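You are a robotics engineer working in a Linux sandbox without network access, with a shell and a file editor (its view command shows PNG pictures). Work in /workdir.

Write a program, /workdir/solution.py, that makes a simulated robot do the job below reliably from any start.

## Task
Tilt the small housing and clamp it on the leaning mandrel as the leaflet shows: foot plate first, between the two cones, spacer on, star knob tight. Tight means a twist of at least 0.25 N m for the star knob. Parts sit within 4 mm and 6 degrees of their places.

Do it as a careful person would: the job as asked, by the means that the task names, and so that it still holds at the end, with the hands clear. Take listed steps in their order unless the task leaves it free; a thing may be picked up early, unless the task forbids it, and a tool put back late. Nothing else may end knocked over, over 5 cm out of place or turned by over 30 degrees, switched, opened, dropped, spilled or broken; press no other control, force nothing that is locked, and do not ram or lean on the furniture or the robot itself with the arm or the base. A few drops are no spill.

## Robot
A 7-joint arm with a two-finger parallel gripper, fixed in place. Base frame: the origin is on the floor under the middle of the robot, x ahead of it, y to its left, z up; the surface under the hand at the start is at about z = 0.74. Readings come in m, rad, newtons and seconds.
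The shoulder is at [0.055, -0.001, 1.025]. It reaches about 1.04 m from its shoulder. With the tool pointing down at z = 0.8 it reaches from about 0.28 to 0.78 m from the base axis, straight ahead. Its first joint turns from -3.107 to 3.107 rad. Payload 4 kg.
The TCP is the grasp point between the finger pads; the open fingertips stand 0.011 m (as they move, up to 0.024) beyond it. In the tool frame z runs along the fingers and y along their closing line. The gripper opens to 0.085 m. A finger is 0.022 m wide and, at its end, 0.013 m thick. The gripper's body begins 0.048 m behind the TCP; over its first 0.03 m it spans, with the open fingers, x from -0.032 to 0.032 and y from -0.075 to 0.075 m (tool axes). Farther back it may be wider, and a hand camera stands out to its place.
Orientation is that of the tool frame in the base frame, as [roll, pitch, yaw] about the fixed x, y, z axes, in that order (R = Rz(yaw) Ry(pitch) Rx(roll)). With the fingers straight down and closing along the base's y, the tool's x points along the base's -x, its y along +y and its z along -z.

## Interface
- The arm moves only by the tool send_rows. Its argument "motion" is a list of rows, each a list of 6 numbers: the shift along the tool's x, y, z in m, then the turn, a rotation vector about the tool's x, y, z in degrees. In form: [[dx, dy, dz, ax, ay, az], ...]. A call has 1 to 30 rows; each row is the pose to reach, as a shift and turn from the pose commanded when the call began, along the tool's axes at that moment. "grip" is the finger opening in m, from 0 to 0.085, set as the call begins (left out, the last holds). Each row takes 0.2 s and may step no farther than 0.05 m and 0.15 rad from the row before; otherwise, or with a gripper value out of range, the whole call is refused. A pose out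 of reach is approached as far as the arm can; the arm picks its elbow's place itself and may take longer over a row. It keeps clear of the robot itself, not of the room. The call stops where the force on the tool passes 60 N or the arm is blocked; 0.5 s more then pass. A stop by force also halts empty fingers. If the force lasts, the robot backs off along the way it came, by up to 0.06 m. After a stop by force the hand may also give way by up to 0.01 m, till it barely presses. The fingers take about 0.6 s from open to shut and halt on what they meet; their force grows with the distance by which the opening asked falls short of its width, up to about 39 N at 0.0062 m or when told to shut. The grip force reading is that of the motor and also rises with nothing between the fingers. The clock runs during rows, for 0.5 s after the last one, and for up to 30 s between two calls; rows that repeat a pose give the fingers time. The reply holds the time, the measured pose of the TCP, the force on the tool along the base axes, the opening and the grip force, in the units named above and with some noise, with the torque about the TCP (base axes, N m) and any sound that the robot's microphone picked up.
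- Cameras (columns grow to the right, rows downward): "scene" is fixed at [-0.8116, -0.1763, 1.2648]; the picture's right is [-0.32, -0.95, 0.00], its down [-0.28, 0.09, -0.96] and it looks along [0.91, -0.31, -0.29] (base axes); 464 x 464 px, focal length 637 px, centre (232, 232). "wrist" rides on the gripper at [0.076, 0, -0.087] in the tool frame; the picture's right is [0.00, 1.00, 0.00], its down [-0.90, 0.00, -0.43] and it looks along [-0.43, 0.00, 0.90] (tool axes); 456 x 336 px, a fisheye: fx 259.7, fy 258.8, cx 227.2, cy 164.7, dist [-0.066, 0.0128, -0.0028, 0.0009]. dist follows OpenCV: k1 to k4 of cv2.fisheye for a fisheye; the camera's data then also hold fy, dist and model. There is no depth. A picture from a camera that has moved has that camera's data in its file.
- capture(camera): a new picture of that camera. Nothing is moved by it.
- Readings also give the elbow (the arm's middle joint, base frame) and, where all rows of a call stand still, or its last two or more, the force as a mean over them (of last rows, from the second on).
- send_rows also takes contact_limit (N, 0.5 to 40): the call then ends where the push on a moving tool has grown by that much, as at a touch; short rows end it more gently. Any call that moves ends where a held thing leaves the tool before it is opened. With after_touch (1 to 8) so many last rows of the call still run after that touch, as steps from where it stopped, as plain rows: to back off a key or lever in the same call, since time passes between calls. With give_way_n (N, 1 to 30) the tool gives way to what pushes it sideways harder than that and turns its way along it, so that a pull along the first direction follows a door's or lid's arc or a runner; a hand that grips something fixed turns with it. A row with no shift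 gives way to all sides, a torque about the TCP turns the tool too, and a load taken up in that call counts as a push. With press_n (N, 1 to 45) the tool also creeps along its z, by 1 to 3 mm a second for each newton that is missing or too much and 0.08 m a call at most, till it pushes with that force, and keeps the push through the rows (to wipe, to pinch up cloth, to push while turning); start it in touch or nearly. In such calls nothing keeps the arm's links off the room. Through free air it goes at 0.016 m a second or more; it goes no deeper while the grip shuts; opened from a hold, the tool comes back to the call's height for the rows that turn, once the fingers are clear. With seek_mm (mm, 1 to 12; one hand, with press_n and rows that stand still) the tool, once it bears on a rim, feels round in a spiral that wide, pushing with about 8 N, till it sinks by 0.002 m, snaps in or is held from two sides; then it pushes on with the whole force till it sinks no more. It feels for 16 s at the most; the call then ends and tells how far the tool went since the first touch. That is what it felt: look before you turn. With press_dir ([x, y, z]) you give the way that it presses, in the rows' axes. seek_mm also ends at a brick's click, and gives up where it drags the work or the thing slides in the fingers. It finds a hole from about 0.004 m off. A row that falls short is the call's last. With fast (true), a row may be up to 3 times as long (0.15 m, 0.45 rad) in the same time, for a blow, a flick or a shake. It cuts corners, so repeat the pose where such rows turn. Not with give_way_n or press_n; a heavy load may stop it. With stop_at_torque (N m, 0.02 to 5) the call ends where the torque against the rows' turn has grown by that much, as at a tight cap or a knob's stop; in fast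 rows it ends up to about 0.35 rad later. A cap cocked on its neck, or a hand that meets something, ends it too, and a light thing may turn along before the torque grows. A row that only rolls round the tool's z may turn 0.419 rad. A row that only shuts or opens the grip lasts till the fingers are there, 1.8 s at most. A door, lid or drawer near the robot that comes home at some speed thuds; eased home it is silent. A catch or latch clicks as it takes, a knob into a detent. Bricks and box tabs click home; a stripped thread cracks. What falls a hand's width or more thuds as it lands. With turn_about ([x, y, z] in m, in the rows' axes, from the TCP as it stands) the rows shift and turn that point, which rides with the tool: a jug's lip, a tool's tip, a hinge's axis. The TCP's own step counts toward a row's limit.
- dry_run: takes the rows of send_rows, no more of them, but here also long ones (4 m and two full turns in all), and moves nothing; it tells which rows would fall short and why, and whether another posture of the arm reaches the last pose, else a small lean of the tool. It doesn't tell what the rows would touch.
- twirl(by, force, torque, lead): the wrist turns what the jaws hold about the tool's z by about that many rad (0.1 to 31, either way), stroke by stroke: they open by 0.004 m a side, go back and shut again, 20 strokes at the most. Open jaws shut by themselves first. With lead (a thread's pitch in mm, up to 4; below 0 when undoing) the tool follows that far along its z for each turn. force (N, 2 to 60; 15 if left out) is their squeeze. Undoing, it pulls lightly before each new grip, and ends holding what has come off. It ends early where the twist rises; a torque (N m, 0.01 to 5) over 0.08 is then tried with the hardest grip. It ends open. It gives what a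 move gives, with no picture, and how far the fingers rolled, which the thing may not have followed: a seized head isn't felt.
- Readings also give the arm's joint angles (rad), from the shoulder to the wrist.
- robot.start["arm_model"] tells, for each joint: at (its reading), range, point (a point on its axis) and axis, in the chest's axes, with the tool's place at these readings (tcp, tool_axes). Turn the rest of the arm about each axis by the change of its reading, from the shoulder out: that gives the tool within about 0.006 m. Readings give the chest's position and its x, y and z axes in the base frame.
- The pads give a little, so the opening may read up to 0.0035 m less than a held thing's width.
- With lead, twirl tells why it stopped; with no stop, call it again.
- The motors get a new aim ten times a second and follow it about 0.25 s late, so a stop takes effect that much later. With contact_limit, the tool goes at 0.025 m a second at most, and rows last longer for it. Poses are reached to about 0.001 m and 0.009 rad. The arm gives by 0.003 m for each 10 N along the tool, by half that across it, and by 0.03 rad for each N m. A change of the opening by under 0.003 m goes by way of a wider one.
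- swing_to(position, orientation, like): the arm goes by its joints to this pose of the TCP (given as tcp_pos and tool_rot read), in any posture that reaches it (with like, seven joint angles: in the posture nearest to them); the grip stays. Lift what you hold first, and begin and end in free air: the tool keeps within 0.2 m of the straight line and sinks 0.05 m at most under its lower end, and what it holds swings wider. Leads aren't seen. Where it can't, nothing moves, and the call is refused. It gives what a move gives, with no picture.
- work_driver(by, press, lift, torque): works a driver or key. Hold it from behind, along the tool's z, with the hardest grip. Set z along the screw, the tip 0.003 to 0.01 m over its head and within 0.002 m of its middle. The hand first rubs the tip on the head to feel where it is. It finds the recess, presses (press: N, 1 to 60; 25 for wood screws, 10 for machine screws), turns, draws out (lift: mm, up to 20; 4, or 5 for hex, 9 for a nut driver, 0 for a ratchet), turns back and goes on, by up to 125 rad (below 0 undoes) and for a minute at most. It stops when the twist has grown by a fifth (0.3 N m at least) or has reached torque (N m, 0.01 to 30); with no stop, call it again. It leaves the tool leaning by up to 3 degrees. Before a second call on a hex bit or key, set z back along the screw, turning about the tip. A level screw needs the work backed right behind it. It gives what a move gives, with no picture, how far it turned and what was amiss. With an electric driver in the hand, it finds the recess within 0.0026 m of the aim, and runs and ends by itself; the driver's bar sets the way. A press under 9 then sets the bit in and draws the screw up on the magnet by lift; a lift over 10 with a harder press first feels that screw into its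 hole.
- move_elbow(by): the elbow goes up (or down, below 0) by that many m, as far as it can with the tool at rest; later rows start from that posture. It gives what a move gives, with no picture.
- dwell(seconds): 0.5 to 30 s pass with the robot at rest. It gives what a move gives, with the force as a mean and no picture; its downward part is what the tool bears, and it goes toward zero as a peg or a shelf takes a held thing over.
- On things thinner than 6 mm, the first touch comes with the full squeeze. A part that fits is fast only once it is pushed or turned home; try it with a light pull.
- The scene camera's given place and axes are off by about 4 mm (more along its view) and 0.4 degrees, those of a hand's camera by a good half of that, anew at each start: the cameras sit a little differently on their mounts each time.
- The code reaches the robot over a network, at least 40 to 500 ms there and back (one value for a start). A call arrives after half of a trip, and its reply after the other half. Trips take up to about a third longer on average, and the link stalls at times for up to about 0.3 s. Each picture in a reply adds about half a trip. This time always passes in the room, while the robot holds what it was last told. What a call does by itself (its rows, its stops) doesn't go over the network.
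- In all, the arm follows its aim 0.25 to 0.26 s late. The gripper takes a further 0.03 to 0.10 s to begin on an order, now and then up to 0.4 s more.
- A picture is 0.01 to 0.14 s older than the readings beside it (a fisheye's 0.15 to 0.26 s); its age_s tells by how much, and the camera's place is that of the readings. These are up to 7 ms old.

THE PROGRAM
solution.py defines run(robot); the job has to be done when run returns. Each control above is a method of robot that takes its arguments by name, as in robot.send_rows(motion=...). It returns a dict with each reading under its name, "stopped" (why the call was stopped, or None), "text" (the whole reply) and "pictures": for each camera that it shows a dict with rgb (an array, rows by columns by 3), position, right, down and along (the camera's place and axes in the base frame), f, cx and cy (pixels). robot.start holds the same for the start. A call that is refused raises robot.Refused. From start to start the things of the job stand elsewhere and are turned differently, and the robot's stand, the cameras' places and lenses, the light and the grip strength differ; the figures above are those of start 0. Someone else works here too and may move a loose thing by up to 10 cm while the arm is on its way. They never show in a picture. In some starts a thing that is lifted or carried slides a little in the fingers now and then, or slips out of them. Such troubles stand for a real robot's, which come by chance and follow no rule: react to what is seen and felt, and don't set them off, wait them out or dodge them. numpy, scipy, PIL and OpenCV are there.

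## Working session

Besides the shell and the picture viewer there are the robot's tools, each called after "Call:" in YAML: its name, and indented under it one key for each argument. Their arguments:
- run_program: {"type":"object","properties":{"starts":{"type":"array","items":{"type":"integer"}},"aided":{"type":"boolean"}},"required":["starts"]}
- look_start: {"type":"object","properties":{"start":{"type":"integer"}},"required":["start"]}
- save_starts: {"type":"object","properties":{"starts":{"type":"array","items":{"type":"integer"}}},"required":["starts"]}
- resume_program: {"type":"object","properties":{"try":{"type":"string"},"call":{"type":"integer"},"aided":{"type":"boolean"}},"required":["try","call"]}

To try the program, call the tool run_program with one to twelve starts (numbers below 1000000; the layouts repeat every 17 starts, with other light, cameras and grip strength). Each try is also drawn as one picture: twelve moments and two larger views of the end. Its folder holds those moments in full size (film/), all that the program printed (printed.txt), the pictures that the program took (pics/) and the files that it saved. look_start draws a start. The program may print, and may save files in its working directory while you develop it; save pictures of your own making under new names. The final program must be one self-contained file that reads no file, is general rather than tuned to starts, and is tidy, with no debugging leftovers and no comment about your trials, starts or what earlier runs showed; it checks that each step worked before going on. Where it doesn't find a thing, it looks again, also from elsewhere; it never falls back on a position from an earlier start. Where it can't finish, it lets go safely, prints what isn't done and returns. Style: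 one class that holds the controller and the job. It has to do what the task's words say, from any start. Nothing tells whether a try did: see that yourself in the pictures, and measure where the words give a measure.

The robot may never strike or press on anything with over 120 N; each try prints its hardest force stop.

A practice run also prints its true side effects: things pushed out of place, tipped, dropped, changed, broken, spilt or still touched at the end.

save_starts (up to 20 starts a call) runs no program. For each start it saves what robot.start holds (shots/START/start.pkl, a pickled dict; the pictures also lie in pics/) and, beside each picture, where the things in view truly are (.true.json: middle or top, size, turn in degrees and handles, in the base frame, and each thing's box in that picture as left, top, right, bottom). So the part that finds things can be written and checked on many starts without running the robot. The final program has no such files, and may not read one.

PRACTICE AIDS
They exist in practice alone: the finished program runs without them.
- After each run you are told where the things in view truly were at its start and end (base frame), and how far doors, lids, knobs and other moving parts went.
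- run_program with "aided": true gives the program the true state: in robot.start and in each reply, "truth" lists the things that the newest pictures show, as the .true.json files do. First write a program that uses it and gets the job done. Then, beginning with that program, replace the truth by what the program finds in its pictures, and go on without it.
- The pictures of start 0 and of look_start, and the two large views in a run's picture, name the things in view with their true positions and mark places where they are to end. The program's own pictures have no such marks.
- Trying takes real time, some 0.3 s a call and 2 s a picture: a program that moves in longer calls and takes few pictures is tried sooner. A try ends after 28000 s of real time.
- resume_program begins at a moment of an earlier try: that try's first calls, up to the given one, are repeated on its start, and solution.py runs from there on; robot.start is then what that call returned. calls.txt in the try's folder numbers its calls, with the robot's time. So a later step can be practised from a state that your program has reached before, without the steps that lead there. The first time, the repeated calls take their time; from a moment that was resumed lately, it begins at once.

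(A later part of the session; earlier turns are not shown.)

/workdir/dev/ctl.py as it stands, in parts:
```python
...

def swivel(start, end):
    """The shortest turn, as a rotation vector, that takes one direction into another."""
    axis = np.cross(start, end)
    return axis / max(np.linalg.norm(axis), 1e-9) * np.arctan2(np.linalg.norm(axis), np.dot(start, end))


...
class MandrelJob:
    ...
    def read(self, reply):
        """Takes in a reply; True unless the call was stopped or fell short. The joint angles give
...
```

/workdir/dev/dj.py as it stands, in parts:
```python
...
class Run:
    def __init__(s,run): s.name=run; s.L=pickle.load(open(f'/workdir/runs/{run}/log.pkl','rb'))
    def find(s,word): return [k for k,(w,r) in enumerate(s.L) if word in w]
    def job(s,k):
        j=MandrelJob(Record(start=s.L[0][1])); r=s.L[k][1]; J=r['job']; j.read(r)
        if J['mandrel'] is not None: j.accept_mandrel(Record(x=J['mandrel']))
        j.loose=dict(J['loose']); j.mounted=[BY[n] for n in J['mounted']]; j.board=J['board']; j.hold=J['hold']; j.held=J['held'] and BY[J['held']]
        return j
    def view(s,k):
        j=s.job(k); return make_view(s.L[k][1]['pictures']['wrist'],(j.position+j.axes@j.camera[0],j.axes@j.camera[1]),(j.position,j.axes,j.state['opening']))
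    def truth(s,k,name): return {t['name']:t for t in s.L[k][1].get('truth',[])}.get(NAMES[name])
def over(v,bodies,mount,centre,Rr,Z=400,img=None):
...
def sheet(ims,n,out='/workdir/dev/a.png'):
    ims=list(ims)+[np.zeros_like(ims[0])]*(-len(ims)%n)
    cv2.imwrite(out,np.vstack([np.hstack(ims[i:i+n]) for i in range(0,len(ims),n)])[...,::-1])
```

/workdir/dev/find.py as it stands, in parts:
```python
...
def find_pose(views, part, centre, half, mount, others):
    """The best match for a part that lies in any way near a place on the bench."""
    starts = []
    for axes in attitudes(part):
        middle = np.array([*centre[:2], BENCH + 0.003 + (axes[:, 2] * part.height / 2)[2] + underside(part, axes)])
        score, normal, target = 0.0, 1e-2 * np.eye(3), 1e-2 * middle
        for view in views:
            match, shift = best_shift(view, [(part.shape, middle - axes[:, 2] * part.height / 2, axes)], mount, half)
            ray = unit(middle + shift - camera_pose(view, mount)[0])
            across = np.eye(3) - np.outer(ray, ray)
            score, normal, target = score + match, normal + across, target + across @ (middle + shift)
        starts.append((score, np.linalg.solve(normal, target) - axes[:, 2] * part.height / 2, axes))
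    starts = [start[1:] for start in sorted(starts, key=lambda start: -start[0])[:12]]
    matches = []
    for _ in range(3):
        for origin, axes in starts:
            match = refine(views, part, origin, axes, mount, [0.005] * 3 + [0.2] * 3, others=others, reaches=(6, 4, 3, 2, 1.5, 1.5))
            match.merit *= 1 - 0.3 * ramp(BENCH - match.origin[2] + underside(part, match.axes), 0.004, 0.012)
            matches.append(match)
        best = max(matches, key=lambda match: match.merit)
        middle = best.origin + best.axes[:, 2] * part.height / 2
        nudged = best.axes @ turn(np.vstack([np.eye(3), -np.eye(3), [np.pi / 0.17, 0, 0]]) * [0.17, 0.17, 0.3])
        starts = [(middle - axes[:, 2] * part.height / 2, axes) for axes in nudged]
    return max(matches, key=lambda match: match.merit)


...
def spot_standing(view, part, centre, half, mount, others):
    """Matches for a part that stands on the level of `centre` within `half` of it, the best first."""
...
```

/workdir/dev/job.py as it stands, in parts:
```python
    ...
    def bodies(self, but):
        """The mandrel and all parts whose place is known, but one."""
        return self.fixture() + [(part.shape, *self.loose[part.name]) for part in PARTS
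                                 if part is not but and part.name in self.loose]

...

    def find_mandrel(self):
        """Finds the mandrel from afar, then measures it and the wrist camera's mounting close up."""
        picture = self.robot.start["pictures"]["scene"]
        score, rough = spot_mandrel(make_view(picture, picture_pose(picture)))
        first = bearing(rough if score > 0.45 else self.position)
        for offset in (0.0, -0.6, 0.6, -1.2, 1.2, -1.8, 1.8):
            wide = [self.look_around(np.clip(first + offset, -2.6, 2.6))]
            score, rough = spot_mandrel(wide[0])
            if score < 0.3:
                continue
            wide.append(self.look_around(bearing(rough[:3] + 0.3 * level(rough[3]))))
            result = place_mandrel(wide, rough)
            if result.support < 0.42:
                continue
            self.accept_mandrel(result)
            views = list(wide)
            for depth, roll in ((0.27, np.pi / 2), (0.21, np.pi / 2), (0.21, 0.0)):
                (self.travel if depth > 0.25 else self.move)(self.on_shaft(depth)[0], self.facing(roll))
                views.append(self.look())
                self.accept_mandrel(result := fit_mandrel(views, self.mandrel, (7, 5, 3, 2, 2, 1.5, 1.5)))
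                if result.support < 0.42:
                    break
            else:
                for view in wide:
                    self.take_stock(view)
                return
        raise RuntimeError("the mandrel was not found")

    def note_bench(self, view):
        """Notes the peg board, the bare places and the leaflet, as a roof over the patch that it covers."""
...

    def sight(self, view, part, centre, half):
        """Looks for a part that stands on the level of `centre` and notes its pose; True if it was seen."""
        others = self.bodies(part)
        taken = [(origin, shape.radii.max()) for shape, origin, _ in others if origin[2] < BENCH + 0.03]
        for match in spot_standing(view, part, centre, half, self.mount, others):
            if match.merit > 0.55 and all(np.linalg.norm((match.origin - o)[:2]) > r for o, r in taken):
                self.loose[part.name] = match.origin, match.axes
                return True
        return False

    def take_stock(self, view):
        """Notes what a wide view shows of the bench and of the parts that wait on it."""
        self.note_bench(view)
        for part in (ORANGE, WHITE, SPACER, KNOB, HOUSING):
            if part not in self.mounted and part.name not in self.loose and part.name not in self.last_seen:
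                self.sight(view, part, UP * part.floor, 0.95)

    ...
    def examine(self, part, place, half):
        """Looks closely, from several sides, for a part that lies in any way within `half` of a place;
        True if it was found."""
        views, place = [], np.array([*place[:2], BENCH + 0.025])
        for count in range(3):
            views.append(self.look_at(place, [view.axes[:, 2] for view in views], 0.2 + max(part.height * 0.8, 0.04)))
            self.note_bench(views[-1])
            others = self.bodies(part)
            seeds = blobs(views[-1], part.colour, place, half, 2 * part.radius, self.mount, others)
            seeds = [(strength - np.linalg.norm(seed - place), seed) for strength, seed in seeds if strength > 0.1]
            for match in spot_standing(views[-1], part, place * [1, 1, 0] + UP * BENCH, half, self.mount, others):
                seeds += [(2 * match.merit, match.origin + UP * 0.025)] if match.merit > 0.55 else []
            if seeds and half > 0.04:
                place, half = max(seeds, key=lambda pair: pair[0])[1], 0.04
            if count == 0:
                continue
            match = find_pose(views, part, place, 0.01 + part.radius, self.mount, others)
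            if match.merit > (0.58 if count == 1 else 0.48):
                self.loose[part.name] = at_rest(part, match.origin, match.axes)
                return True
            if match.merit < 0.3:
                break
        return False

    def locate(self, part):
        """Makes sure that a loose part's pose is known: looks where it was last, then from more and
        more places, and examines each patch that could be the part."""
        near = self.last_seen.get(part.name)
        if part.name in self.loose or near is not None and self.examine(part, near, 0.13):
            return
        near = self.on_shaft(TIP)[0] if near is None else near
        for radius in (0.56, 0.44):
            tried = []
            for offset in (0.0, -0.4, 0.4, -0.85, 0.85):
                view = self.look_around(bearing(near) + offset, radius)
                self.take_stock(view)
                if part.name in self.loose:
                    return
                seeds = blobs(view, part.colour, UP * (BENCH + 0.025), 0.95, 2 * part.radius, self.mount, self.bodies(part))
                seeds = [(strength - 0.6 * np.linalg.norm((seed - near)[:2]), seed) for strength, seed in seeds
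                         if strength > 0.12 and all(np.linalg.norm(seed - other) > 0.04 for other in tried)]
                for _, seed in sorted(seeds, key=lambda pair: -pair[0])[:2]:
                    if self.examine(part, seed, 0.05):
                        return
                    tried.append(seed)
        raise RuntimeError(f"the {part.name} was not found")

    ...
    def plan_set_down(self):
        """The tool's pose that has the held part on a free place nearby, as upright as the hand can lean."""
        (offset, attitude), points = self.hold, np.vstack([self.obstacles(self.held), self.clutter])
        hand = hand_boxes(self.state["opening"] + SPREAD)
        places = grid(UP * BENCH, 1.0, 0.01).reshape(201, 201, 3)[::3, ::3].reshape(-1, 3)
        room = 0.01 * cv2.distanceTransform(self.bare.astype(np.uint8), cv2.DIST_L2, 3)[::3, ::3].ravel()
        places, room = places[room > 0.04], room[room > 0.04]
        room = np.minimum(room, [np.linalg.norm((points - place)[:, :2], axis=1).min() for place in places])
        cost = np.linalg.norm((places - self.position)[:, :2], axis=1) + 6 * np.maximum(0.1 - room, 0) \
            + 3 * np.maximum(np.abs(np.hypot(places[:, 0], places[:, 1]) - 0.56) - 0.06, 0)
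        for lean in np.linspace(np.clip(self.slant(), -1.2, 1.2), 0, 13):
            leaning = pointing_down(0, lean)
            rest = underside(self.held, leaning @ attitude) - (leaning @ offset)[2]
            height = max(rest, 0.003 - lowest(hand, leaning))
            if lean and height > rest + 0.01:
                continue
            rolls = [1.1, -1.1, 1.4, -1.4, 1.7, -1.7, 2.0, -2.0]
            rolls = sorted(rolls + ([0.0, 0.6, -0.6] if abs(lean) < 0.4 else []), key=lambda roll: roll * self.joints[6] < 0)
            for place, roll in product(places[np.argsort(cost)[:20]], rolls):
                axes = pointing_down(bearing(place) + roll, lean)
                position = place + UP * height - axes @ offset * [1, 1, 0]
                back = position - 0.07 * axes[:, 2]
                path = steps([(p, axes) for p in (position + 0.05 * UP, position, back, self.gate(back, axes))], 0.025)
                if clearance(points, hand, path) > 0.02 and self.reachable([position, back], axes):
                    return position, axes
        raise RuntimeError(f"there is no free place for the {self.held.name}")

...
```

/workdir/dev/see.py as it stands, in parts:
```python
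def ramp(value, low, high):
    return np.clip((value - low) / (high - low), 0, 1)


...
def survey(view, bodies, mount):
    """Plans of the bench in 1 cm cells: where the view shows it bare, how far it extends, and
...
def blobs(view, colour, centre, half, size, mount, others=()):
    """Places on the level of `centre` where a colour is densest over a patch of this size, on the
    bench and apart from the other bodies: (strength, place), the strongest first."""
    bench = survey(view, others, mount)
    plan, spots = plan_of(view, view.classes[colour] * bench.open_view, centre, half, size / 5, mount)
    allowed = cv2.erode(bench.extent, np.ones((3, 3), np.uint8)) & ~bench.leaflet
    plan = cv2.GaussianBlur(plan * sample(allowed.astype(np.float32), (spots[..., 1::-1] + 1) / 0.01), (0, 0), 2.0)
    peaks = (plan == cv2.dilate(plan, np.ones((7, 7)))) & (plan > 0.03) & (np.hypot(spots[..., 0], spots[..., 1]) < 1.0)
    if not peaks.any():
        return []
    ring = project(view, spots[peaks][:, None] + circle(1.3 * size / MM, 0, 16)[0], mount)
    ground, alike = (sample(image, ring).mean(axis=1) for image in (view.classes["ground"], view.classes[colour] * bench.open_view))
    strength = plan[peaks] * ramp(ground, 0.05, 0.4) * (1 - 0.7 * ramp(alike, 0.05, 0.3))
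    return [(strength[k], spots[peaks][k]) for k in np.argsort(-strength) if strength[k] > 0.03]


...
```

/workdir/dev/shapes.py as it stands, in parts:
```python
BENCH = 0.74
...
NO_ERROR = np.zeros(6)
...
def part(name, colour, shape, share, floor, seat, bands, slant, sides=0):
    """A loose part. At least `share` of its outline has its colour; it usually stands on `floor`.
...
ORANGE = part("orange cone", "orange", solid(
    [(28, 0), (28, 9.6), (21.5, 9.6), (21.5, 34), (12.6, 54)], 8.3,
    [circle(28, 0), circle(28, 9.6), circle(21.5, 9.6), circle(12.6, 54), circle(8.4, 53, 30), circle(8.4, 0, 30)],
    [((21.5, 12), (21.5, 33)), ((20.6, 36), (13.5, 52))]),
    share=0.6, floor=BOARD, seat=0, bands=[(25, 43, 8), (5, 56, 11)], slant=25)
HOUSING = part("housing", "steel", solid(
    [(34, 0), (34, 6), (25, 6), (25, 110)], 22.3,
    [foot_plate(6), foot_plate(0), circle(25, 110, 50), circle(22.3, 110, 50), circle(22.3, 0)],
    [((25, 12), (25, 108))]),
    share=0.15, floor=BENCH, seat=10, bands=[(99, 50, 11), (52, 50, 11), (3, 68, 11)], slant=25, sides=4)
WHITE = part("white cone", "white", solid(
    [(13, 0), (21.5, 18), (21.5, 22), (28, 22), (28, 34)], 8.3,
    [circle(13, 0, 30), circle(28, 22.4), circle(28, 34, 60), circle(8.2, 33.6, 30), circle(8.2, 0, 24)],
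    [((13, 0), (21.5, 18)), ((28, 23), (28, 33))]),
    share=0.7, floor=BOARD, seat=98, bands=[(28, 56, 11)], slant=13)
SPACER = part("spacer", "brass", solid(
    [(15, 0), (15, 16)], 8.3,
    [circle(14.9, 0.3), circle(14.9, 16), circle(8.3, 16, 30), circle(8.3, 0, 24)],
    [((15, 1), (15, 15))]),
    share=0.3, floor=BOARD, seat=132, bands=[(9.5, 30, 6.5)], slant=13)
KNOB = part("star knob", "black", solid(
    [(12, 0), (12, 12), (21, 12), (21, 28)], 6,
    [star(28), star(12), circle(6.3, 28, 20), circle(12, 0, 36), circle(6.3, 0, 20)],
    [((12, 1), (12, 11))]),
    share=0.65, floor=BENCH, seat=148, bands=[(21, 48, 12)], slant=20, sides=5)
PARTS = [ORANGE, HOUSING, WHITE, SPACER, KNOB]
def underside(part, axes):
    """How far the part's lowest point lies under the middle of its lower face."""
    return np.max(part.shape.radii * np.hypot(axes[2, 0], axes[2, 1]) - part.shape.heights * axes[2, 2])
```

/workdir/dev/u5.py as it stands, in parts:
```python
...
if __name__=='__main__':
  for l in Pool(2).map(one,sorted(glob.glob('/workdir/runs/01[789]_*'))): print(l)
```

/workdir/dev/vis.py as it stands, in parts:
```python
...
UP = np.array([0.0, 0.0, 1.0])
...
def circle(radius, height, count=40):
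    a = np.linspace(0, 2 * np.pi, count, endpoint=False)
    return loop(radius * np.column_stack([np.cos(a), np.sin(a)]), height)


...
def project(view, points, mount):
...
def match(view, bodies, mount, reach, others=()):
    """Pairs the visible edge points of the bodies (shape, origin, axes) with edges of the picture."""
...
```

View /workdir/dev/a.png

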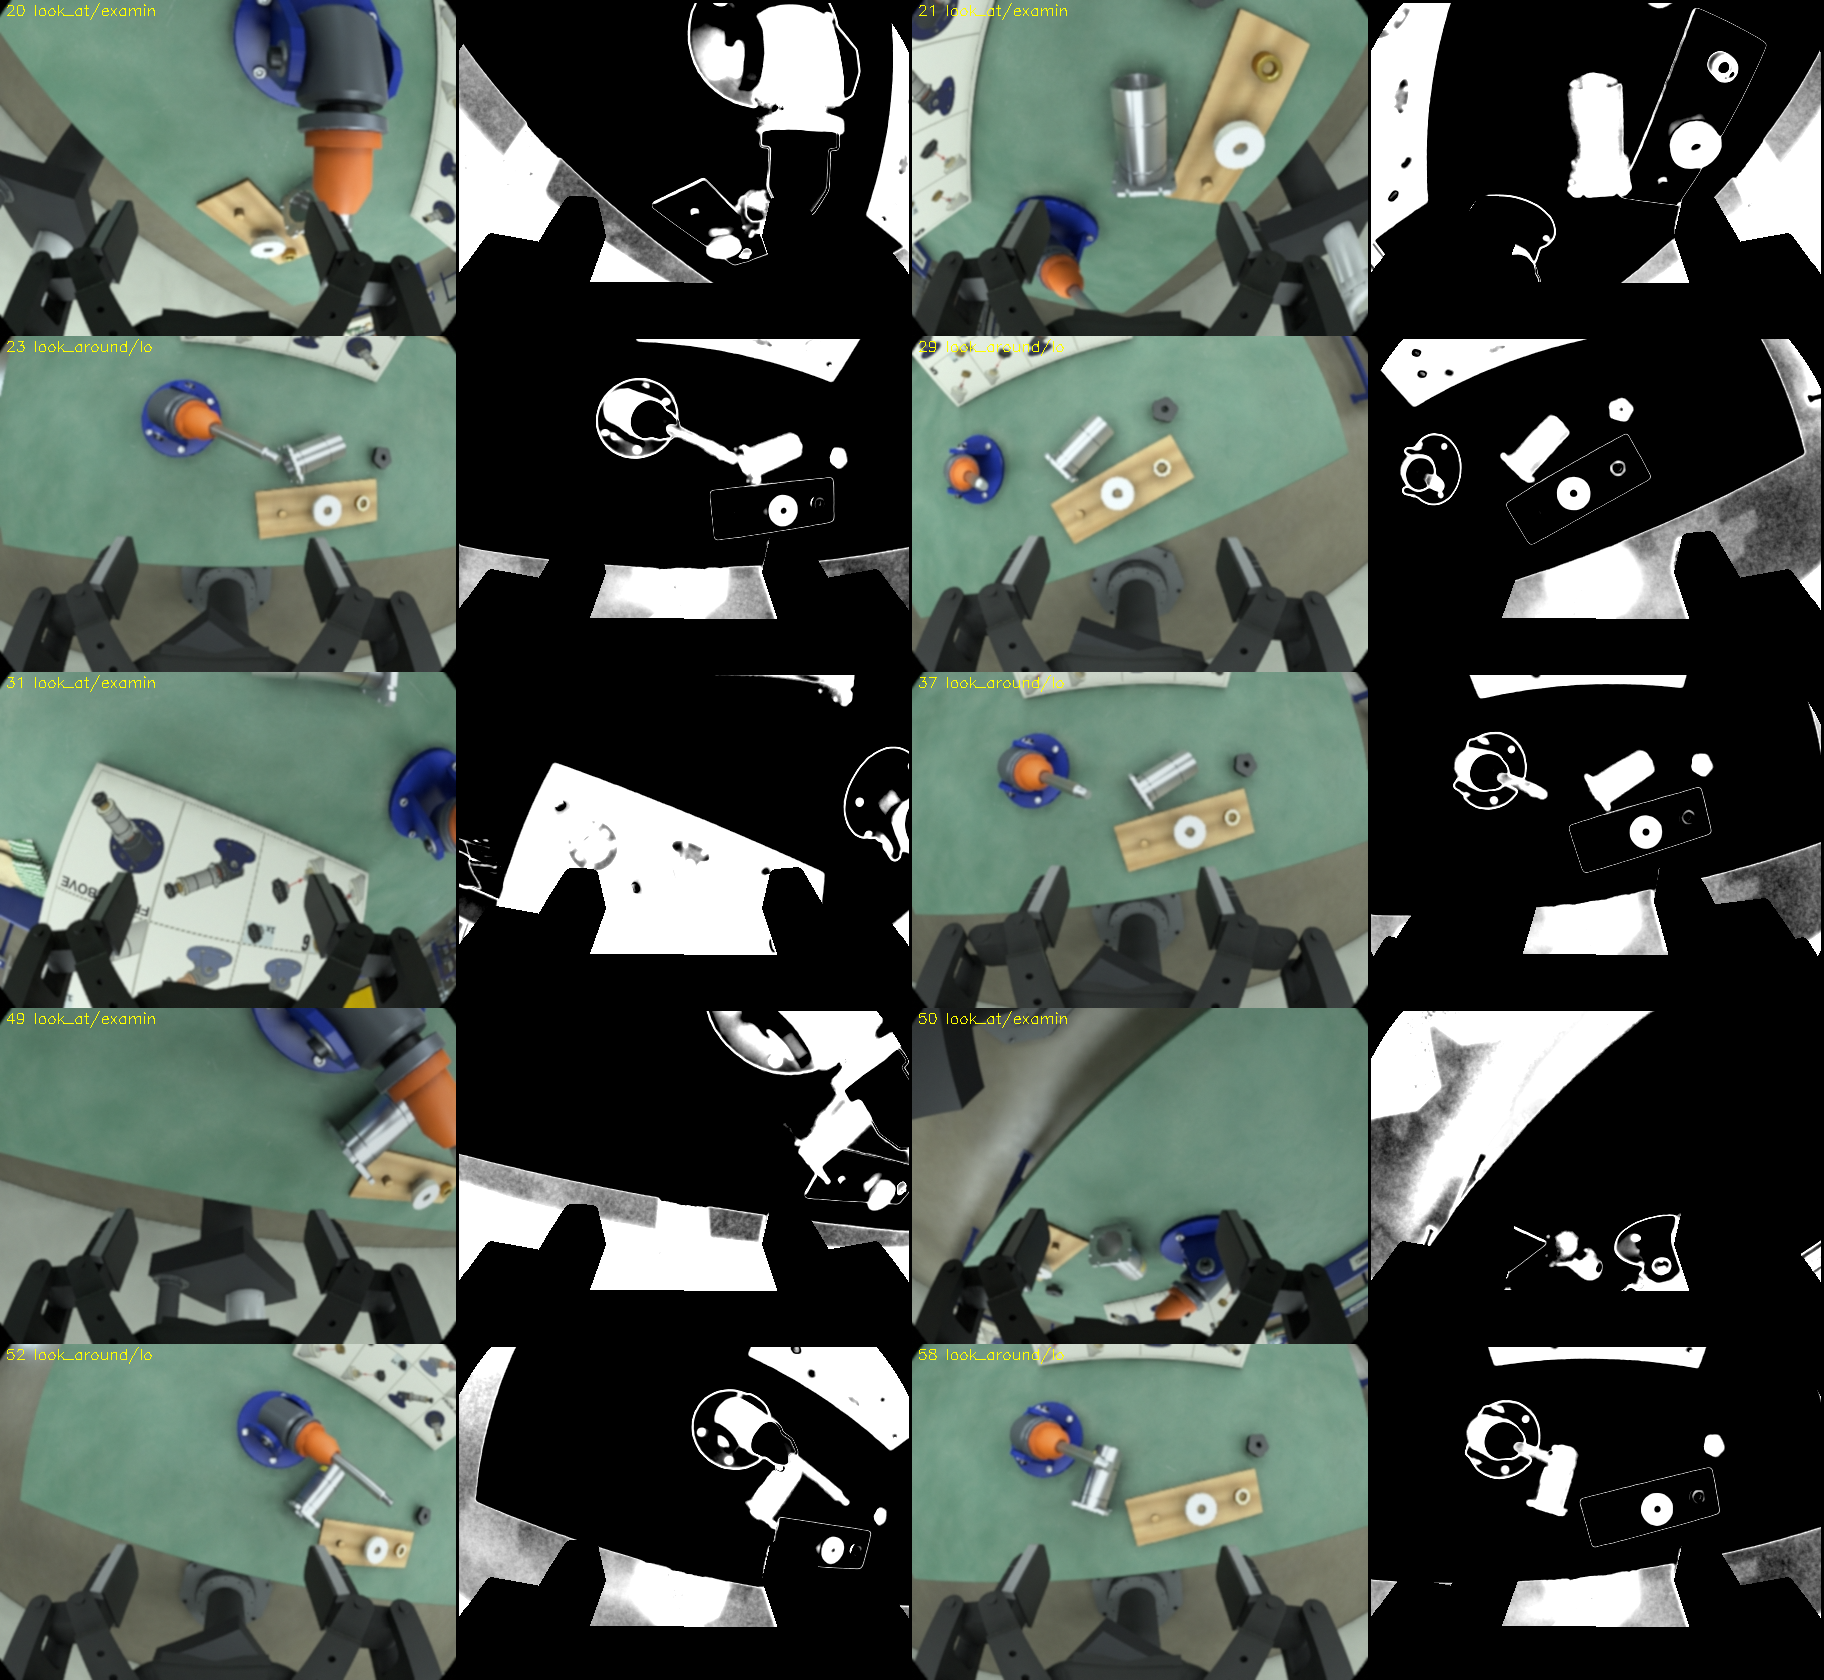

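```bash
cd /workdir/dev; cat > u7.py <<'E'
from dj import *
R=Run('019_start22'); ims=[]
j=R.job(23)
for k,near in ((23,None),(29,None),(37,None),(52,None),(58,None)):
    v=R.view(k); t=np.array(R.truth(k,'housing')['centre']); b=survey(v,j.bodies(HOUSING),j.mount)
    print(k,t,[(round(float(s),2),p[:2]) for s,p in blobs(v,'steel',UP*(BENCH+0.025),0.95,0.068,j.mount,j.bodies(HOUSING))[:4]],'leaflet cells',b.leaflet.sum())
for ks in ((24,25),(26,27),(26,27,28),(38,39),(53,54),(55,56),(55,56,57),(59,60),(59,60,61),(30,31,32)):
    V=[R.view(k) for k in ks]; t=np.array(R.truth(ks[0]-1 if R.truth(ks[0],'housing') is None else ks[0],'housing')['centre'])
    c=t if ks[0]!=30 else np.array([0.729,0.51,0.76])
    m=find_pose(V,HOUSING,c,0.044,j.mount,j.bodies(HOUSING)); print(ks,'merit %.2f sup %.2f share %.2f'%(m.merit,m.support,m.share),(m.origin+m.axes[:,2]*0.055-t)*1e3)
    if len(ks)==2:
        for v in V: im=v.rgb.copy(); q=project(v,t,j.mount); cv2.circle(im,(int(q[0]),int(q[1])),4,(255,0,255),-1); ims.append(im)
sheet(ims,4)
E
python3 u7.py
```

```text
23 [0.553 0.33  0.77 ] [(0.66, array([0.546, 0.328])), (0.42, array([0.791, 0.396])), (0.12, array([0.356, 0.546])), (0.06, array([0.478, 0.6  ]))] leaflet cells 0
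29 [0.553 0.33  0.77 ] [(0.65, array([0.546, 0.328])), (0.27, array([0.709, 0.478])), (0.09, array([ 0.954, -0.107])), (0.06, array([0.573, 0.628]))] leaflet cells 498
37 [0.553 0.33  0.77 ] [(0.64, array([0.546, 0.328])), (0.6, array([0.587, 0.641])), (0.35, array([0.75 , 0.396])), (0.04, array([0.492, 0.192]))] leaflet cells 0
52 [0.434 0.411 0.77 ] [(0.67, array([0.437, 0.41 ])), (0.15, array([0.573, 0.628])), (0.15, array([0.029, 0.954])), (0.07, array([0.641, 0.532]))] leaflet cells 875
58 [0.434 0.411 0.77 ] [(0.57, array([0.41, 0.41])), (0.54, array([0.777, 0.383])), (0.51, array([0.573, 0.641])), (0.07, array([0.356, 0.532]))] leaflet cells 0
(24, 25) merit 0.63 sup 0.63 share 0.77 [-0.028  0.578 -1.749]
(26, 27) merit 0.42 sup 0.42 share 0.31 [ 17.936 -34.82   39.079]
(26, 27, 28) merit 0.39 sup 0.39 share 0.66 [  3.986 -26.577  24.098]
(38, 39) merit 0.60 sup 0.60 share 0.76 [-0.527  1.108 -2.33 ]
(53, 54) merit 0.65 sup 0.65 share 0.84 [-0.628  0.873 -1.303]
(55, 56) merit 0.09 sup 0.09 share 0.17 [ 8.606 47.067 55.028]
(55, 56, 57) merit 0.02 sup 0.03 share 0.10 [13.895 44.785 46.643]
(59, 60) merit 0.02 sup 0.03 share 0.09 [ 21.538 -35.698  38.918]
(59, 60, 61) merit 0.00 sup 0.00 share -0.02 [ 74.011 -34.821 117.531]
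(30, 31, 32) merit 0.56 sup 0.56 share 0.23 [164.986 180.315  46.007]
```

View /workdir/dev/a.png

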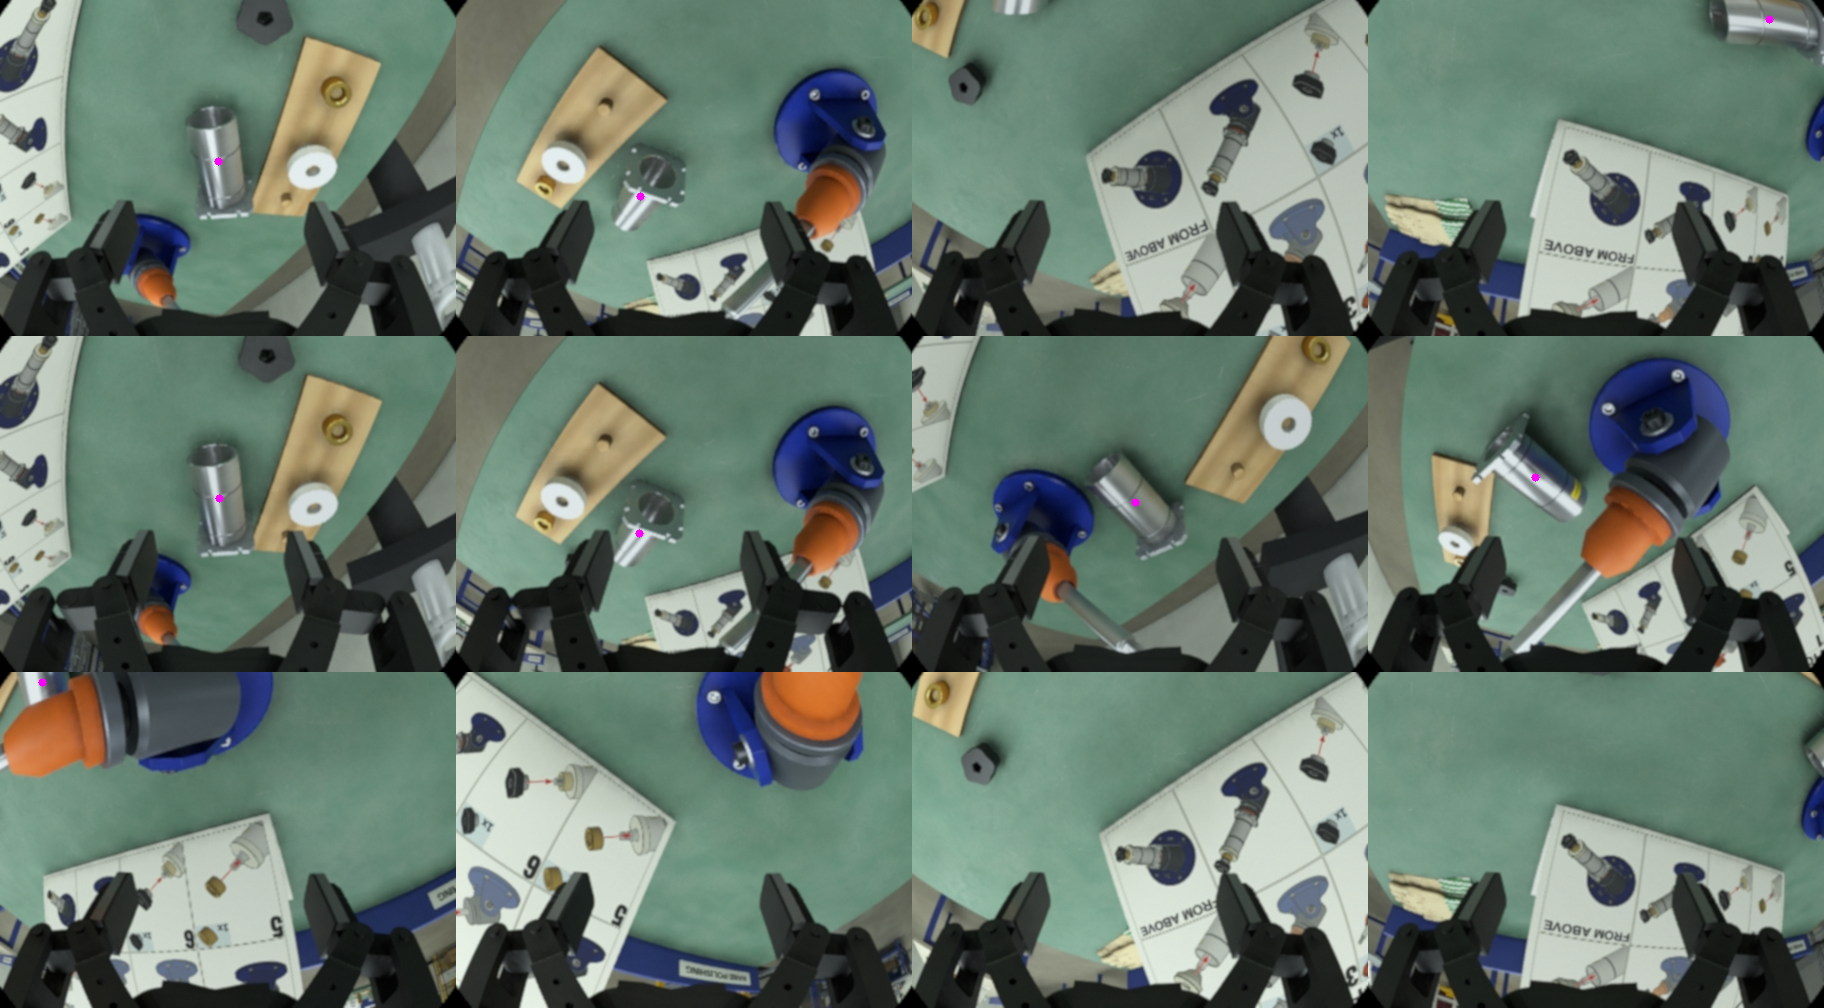

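```bash
cd /workdir/dev; cat > u8.py <<'E'
from dj import *
import dj
R=Run('019_start22')
def replay(ks,seed,half):
    j=R.job(ks[0]); it=iter(ks); j.look_at=lambda *a:R.view(next(it))
    fp=dj.find_pose
    def f(views,part,place,*a):
        m=fp(views,part,place,*a); print('   ',len(views),place,'merit %.2f'%m.merit,m.origin+m.axes[:,2]*0.055); return m
    dj.find_pose=f
    try: print(ks,j.examine(HOUSING,np.array(seed),half))
    except StopIteration: print(ks,'wants more')
    dj.find_pose=fp
for sh in (1,0):
    if not sh: dj.sharpen=lambda im:im/1.1
    replay((24,25),[0.546,0.328,0.765],0.05); replay((38,39),[0.546,0.328,0.765],0.05); replay((53,54),[0.437,0.41,0.765],0.05)
E
python3 u8.py
```

```text
    2 [0.496 0.373 0.765] merit 0.32 [0.532 0.335 0.783]
(24, 25) wants more
    2 [0.496 0.373 0.765] merit 0.27 [0.535 0.336 0.776]
(38, 39) False
    2 [0.482 0.455 0.765] merit 0.41 [0.441 0.415 0.768]
(53, 54) wants more
    2 [0.496 0.373 0.765] merit 0.28 [0.536 0.337 0.774]
(24, 25) False
    2 [0.496 0.373 0.765] merit 0.23 [0.528 0.326 0.785]
(38, 39) False
    2 [0.482 0.455 0.765] merit 0.26 [0.448 0.42  0.762]
(53, 54) False
```

```bash
cd /workdir/dev; python3 - <<'E'
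s=open('see.py').read()
s=s.replace("centre, half, size / 5, mount)\n    allowed","centre, half + size, size / 5, mount)\n    allowed")
s=s.replace("""    peaks = (plan == cv2.dilate(plan, np.ones((7, 7)))) & (plan > 0.03) & (np.hypot(spots[..., 0], spots[..., 1]) < 1.0)
""","""    within = (np.abs(spots - centre).max(axis=2) <= half) & (np.hypot(spots[..., 0], spots[..., 1]) < 1.0)
    peaks = (plan == cv2.dilate(plan, np.ones((7, 7)))) & (plan > 0.03) & within
""")
open('see.py','w').write(s)
s=open('find.py').read()
s=s.replace("""            match.merit *= 1 - 0.3 * ramp(BENCH - match.origin[2] + underside(part, match.axes), 0.004, 0.012)
""","""            gap = match.origin[2] - underside(part, match.axes) - BENCH
            match.merit *= np.interp(gap, [-0.012, -0.004, 0.02, 0.045], [0.7, 1, 1, 0.7])
""")
open('find.py','w').write(s)
s=open('job.py').read()
s=s.replace("""                seeds = [(strength - 0.6 * np.linalg.norm((seed - near)[:2]), seed) for strength, seed in seeds
                         if strength > 0.12 and all(np.linalg.norm(seed - other) > 0.04 for other in tried)]
                for _, seed in sorted(seeds, key=lambda pair: -pair[0])[:2]:
                    if self.examine(part, seed, 0.05):
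""","""                seeds = [(strength - 0.6 * apart([near], seed), seed) for strength, seed in seeds
                         if strength > 0.12 and apart(tried, seed) > 0.04 and apart(self.clutter, seed) > leeway]
                for _, seed in sorted(seeds, key=lambda pair: -pair[0])[:2]:
                    if self.examine(part, seed, 0.04):
""")
s=s.replace("for radius in (0.56, 0.44):","for radius, leeway in ((0.56, 0.03), (0.44, 0.01)):")
s=s.replace("[np.linalg.norm((points - place)[:, :2], axis=1).min() for place in places]","[apart(points, place) for place in places]")
open('job.py','w').write(s)
s=open('ctl.py').read()
s=s.replace('''def swivel(start''','''def apart(points, place):
    """How far, seen from above, a place is from the nearest of the points."""
    return np.linalg.norm((np.reshape(points, (-1, 3)) - place)[:, :2], axis=1).min(initial=np.inf)


def swivel(start''')
open('ctl.py','w').write(s)
E
sed -i 's/for sh in (1,0)/for sh in (1,)/; s/,0.05)/,0.13)/g' u8.py; python3 u8.py
cat > u9.py <<'E'
"""wide-view detection + hover confirm regression"""
from dj import *
import glob
from multiprocessing import Pool
def one(d):
    R=Run(os.path.basename(d)); out=[]
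    if R.L[3][0]!='find_mandrel': return out
    j=R.job(6); j.loose={}; T={}
    for k in (1,2):
        v=R.view(k); j.note_bench(v)
        for p in (ORANGE, WHITE, SPACER, KNOB, HOUSING):
            t=R.truth(k,p.name)
            if t is None: continue
            M=spot_standing(v,p,UP*p.floor,0.95,j.mount,j.bodies(p)); e=[np.linalg.norm((m.origin-t['centre'])[:2]) for m in M]
            out.append(('wide',p.name,R.name,k,max([m.merit for m,x in zip(M,e) if x<0.008],default=0),max([m.merit for m,x in zip(M,e) if x>=0.008],default=0)))
    for k in R.find('fetch/put_on'):
        if not R.L[k][0].startswith('fetch'): continue
        j=R.job(k); p=PARTS[len(j.mounted)]; t=R.truth(k,p.name)
        if t is None or j.loose[p.name][1][2,2]<0.9999: continue
        M=spot_standing(R.view(k),p,j.loose[p.name][0],0.15,j.mount,j.bodies(p)); e=[np.linalg.norm((m.origin-t['centre'])[:2]) for m in M]
        out.append(('hover',p.name,R.name,k,max([m.merit for m,x in zip(M,e) if x<0.005],default=0),max([m.merit for m,x in zip(M,e) if x>=0.005],default=0)))
    return out
O=[o for x in Pool(2).map(one,sorted(glob.glob('/workdir/runs/'+(sys.argv[1] if len(sys.argv)>1 else '01[789]_*')))) for o in x]
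for p in PARTS:
    W={}
    for o in O:
        if o[:2]==('wide',p.name): W[o[2]]=max(W.get(o[2],0),o[4])
    print('wide',p.name,len(W),[(k,round(float(v),2)) for k,v in sorted(W.items(),key=lambda x:x[1])[:3]],'false',[(o[2],o[3],round(float(o[5]),2)) for o in sorted(O,key=lambda o:-o[5]) if o[:2]==('wide',p.name)][:2])
    H=[o for o in O if o[:2]==('hover',p.name)]
    print('  hover',len(H),[(o[2],o[3],round(float(o[4]),2)) for o in sorted(H,key=lambda o:o[4])[:3]],'false',[(o[2],o[3],round(float(o[5]),2)) for o in sorted(H,key=lambda o:-o[5])[:2]])
E
time python3 u9.py
```

```text
    2 [0.498 0.348 0.765] merit 0.35 [0.53  0.335 0.785]
(24, 25) wants more
    2 [0.498 0.348 0.765] merit 0.34 [0.519 0.324 0.786]
(38, 39) wants more
    2 [0.389 0.402 0.765] merit 0.62 [0.433 0.412 0.769]
(53, 54) True
wide orange cone 23 [('017_start8', 0.81), ('018_start13', 0.81), ('017_start0', 0.81)] false [('018_start15', 1, 0.02), ('017_start0', 1, 0.0)]
  hover 33 [('019_start29', 10, 0.78), ('018_start14', 14, 0.78), ('018_start12', 6, 0.79)] false [('017_start0', 6, 0.0), ('017_start1', 6, 0.0)]
wide housing 23 [('018_start13', 0.79), ('019_start22', 0.83), ('017_start8', 0.83)] false [('018_start9', 1, 0.61), ('019_start25', 1, 0.58)]
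  hover 34 [('019_start18', 14, 0.73), ('019_start22', 18, 0.73), ('017_start0', 10, 0.75)] false [('017_start1', 10, 0.39), ('018_start10', 10, 0.37)]
wide white cone 23 [('017_start0', 0.67), ('018_start7', 0.84), ('018_start10', 0.85)] false [('018_start12', 2, 0.4), ('019_start29', 2, 0.38)]
  hover 26 [('018_start2', 14, 0.81), ('017_start0', 14, 0.82), ('017_start3', 14, 0.82)] false [('017_start0', 14, 0.0), ('017_start1', 14, 0.0)]
wide spacer 23 [('019_start22', 0.0), ('018_start7', 0.79), ('018_start9', 0.89)] false [('019_start25', 2, 0.65), ('017_start8', 2, 0.65)]
  hover 31 [('018_start12', 22, 0.68), ('018_start6', 18, 0.68), ('018_start12', 18, 0.68)] false [('017_start3', 23, 0.03), ('017_start0', 18, 0.03)]
wide star knob 23 [('017_start8', 0.86), ('018_start12', 0.93), ('018_start9', 0.94)] false [('018_start16', 2, 0.71), ('019_start22', 2, 0.6)]
  hover 29 [('018_start11', 32, 0.77), ('018_start15', 23, 0.79), ('017_start0', 35, 0.8)] false [('018_start15', 23, 0.12), ('019_start17', 35, 0.1)]
real	0m31.729s
user	1m0.507s
sys	0m1.543s
```

```bash
cd /workdir/dev; cat > u10.py <<'E'
from dj import *
R=Run('019_start22'); j=R.job(24); v=R.view(24); pl=np.array([0.546,0.328,0.765]); ims=[]
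print(blobs(v,'steel',pl,0.13,0.068,j.mount,j.bodies(HOUSING)), survey(v,j.bodies(HOUSING),j.mount).leaflet.sum())
for m in spot_standing(v,HOUSING,pl*[1,1,0]+UP*BENCH,0.13,j.mount,j.bodies(HOUSING))[:1]: print(m.merit,m.origin); ims.append(over(v,[(HOUSING.shape,m.origin,m.axes)],j.mount,m.origin,90,300))
for run,k,p in (('018_start9',1,HOUSING),('019_start25',1,HOUSING),('019_start25',2,SPACER),('017_start8',2,SPACER),('018_start16',2,KNOB),('019_start22',2,KNOB),('019_start22',2,SPACER)):
    R=Run(run); j=R.job(6); j.loose={}; v=R.view(k); t=R.truth(k,p.name)
    M=spot_standing(v,p,UP*p.floor,0.95,j.mount,j.bodies(p)); print(run,p.name,t['centre'],[(round(float(m.merit),2),m.origin[:2]) for m in M[:3]])
    M=[m for m in M if np.linalg.norm((m.origin-t['centre'])[:2])>0.008]
    if M: m=M[0]; ims.append(over(v,[(p.shape,m.origin,m.axes)],j.mount,m.origin,50,300))
    else: ims.append(over(v,[],j.mount,np.array(t['centre']),50,300))
sheet(ims,4)
E
python3 u10.py
```

```text
[(np.float32(0.71552163), array([0.498, 0.348, 0.765]))] 896
0.2547112703323364 [0.539 0.312 0.74 ]
018_start9 housing [0.246, 0.398, 0.795] [(0.84, array([0.245, 0.398])), (0.84, array([0.245, 0.398])), (0.61, array([0.503, 0.245]))]
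019_start25 housing [0.169, 0.675, 0.795] [(0.83, array([0.171, 0.674])), (0.82, array([0.171, 0.674])), (0.58, array([0.462, 0.272]))]
019_start25 spacer [0.527, 0.18, 0.757] [(0.85, array([0.528, 0.181])), (0.65, array([0.119, 0.72 ])), (0.0, array([0.422, 0.274]))]
017_start8 spacer [0.527, 0.18, 0.757] [(0.83, array([0.528, 0.181])), (0.65, array([0.117, 0.725])), (0.03, array([0.514, 0.11 ]))]
018_start16 star knob [0.673, 0.233, 0.754] [(0.78, array([0.673, 0.233])), (0.71, array([0.183, 0.615])), (0.15, array([0.27 , 0.515]))]
019_start22 star knob [0.668, 0.221, 0.754] [(0.77, array([0.669, 0.222])), (0.6, array([0.218, 0.512])), (0.16, array([0.292, 0.451]))]
019_start22 spacer [0.569, 0.185, 0.757] [(0.51, array([0.239, 0.499])), (0.01, array([0.615, 0.189])), (0.01, array([0.399, 0.295]))]
```

View /workdir/dev/a.png

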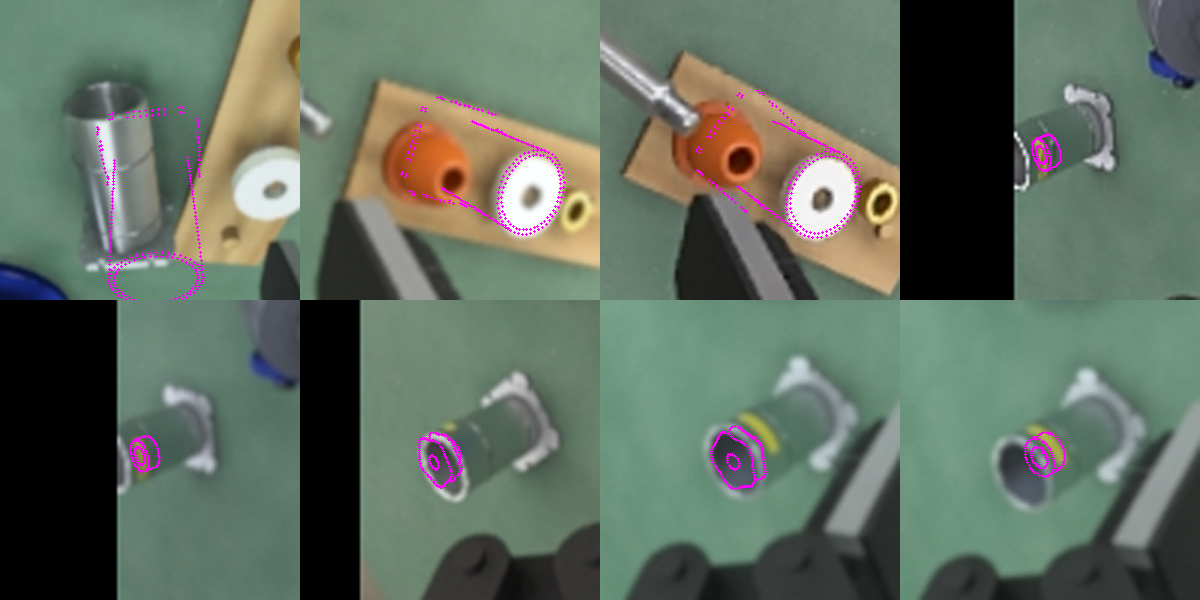

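```bash
cd /workdir/dev; python3 - <<'E'
s=open('job.py').read()
s=s.replace("def sight(self, view, part, centre, half):","def sight(self, view, part, centre, half, least=0.55):")
s=s.replace("if match.merit > 0.55 and all(np.linalg.norm((match.origin - o)[:2]) > r for o, r in taken):","if match.merit > least and all(apart([origin], match.origin) > radius for origin, radius in taken):")
s=s.replace("for part in (ORANGE, WHITE, SPACER, KNOB, HOUSING):","for part in (ORANGE, WHITE, HOUSING, SPACER, KNOB):")
s=s.replace("self.sight(view, part, UP * part.floor, 0.95)","self.sight(view, part, UP * part.floor, 0.95, 0.72)")
s=s.replace("find_pose(views, part, place, 0.01 + part.radius, self.mount, others)","find_pose(views, part, place, 0.01 + max(part.radius, part.height / 2), self.mount, others)")
open('job.py','w').write(s)
E
python3 u8.py
cat > u11.py <<'E'
from dj import *
import glob
ims=[]
for d in sorted(glob.glob('/workdir/runs/01[789]_*')):
    R=Run(os.path.basename(d)); t=R.truth(2,'spacer')
    if t is None: continue
    v=R.view(2); c=np.array(t['centre']); ims+=[over(v,[],NO_ERROR,c,25,110),over(v,[],NO_ERROR,c,25,110,v.classes['brass'])]
    cv2.putText(ims[-1],R.name[9:],(2,12),0,0.4,(255,255,0),1)
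sheet(ims,12)
E
python3 u11.py
```

```text
    2 [0.498 0.348 0.765] merit 0.63 [0.553 0.331 0.768]
(24, 25) True
    2 [0.498 0.348 0.765] merit 0.60 [0.552 0.331 0.768]
(38, 39) True
    2 [0.389 0.402 0.765] merit 0.62 [0.432 0.413 0.766]
(53, 54) True
```

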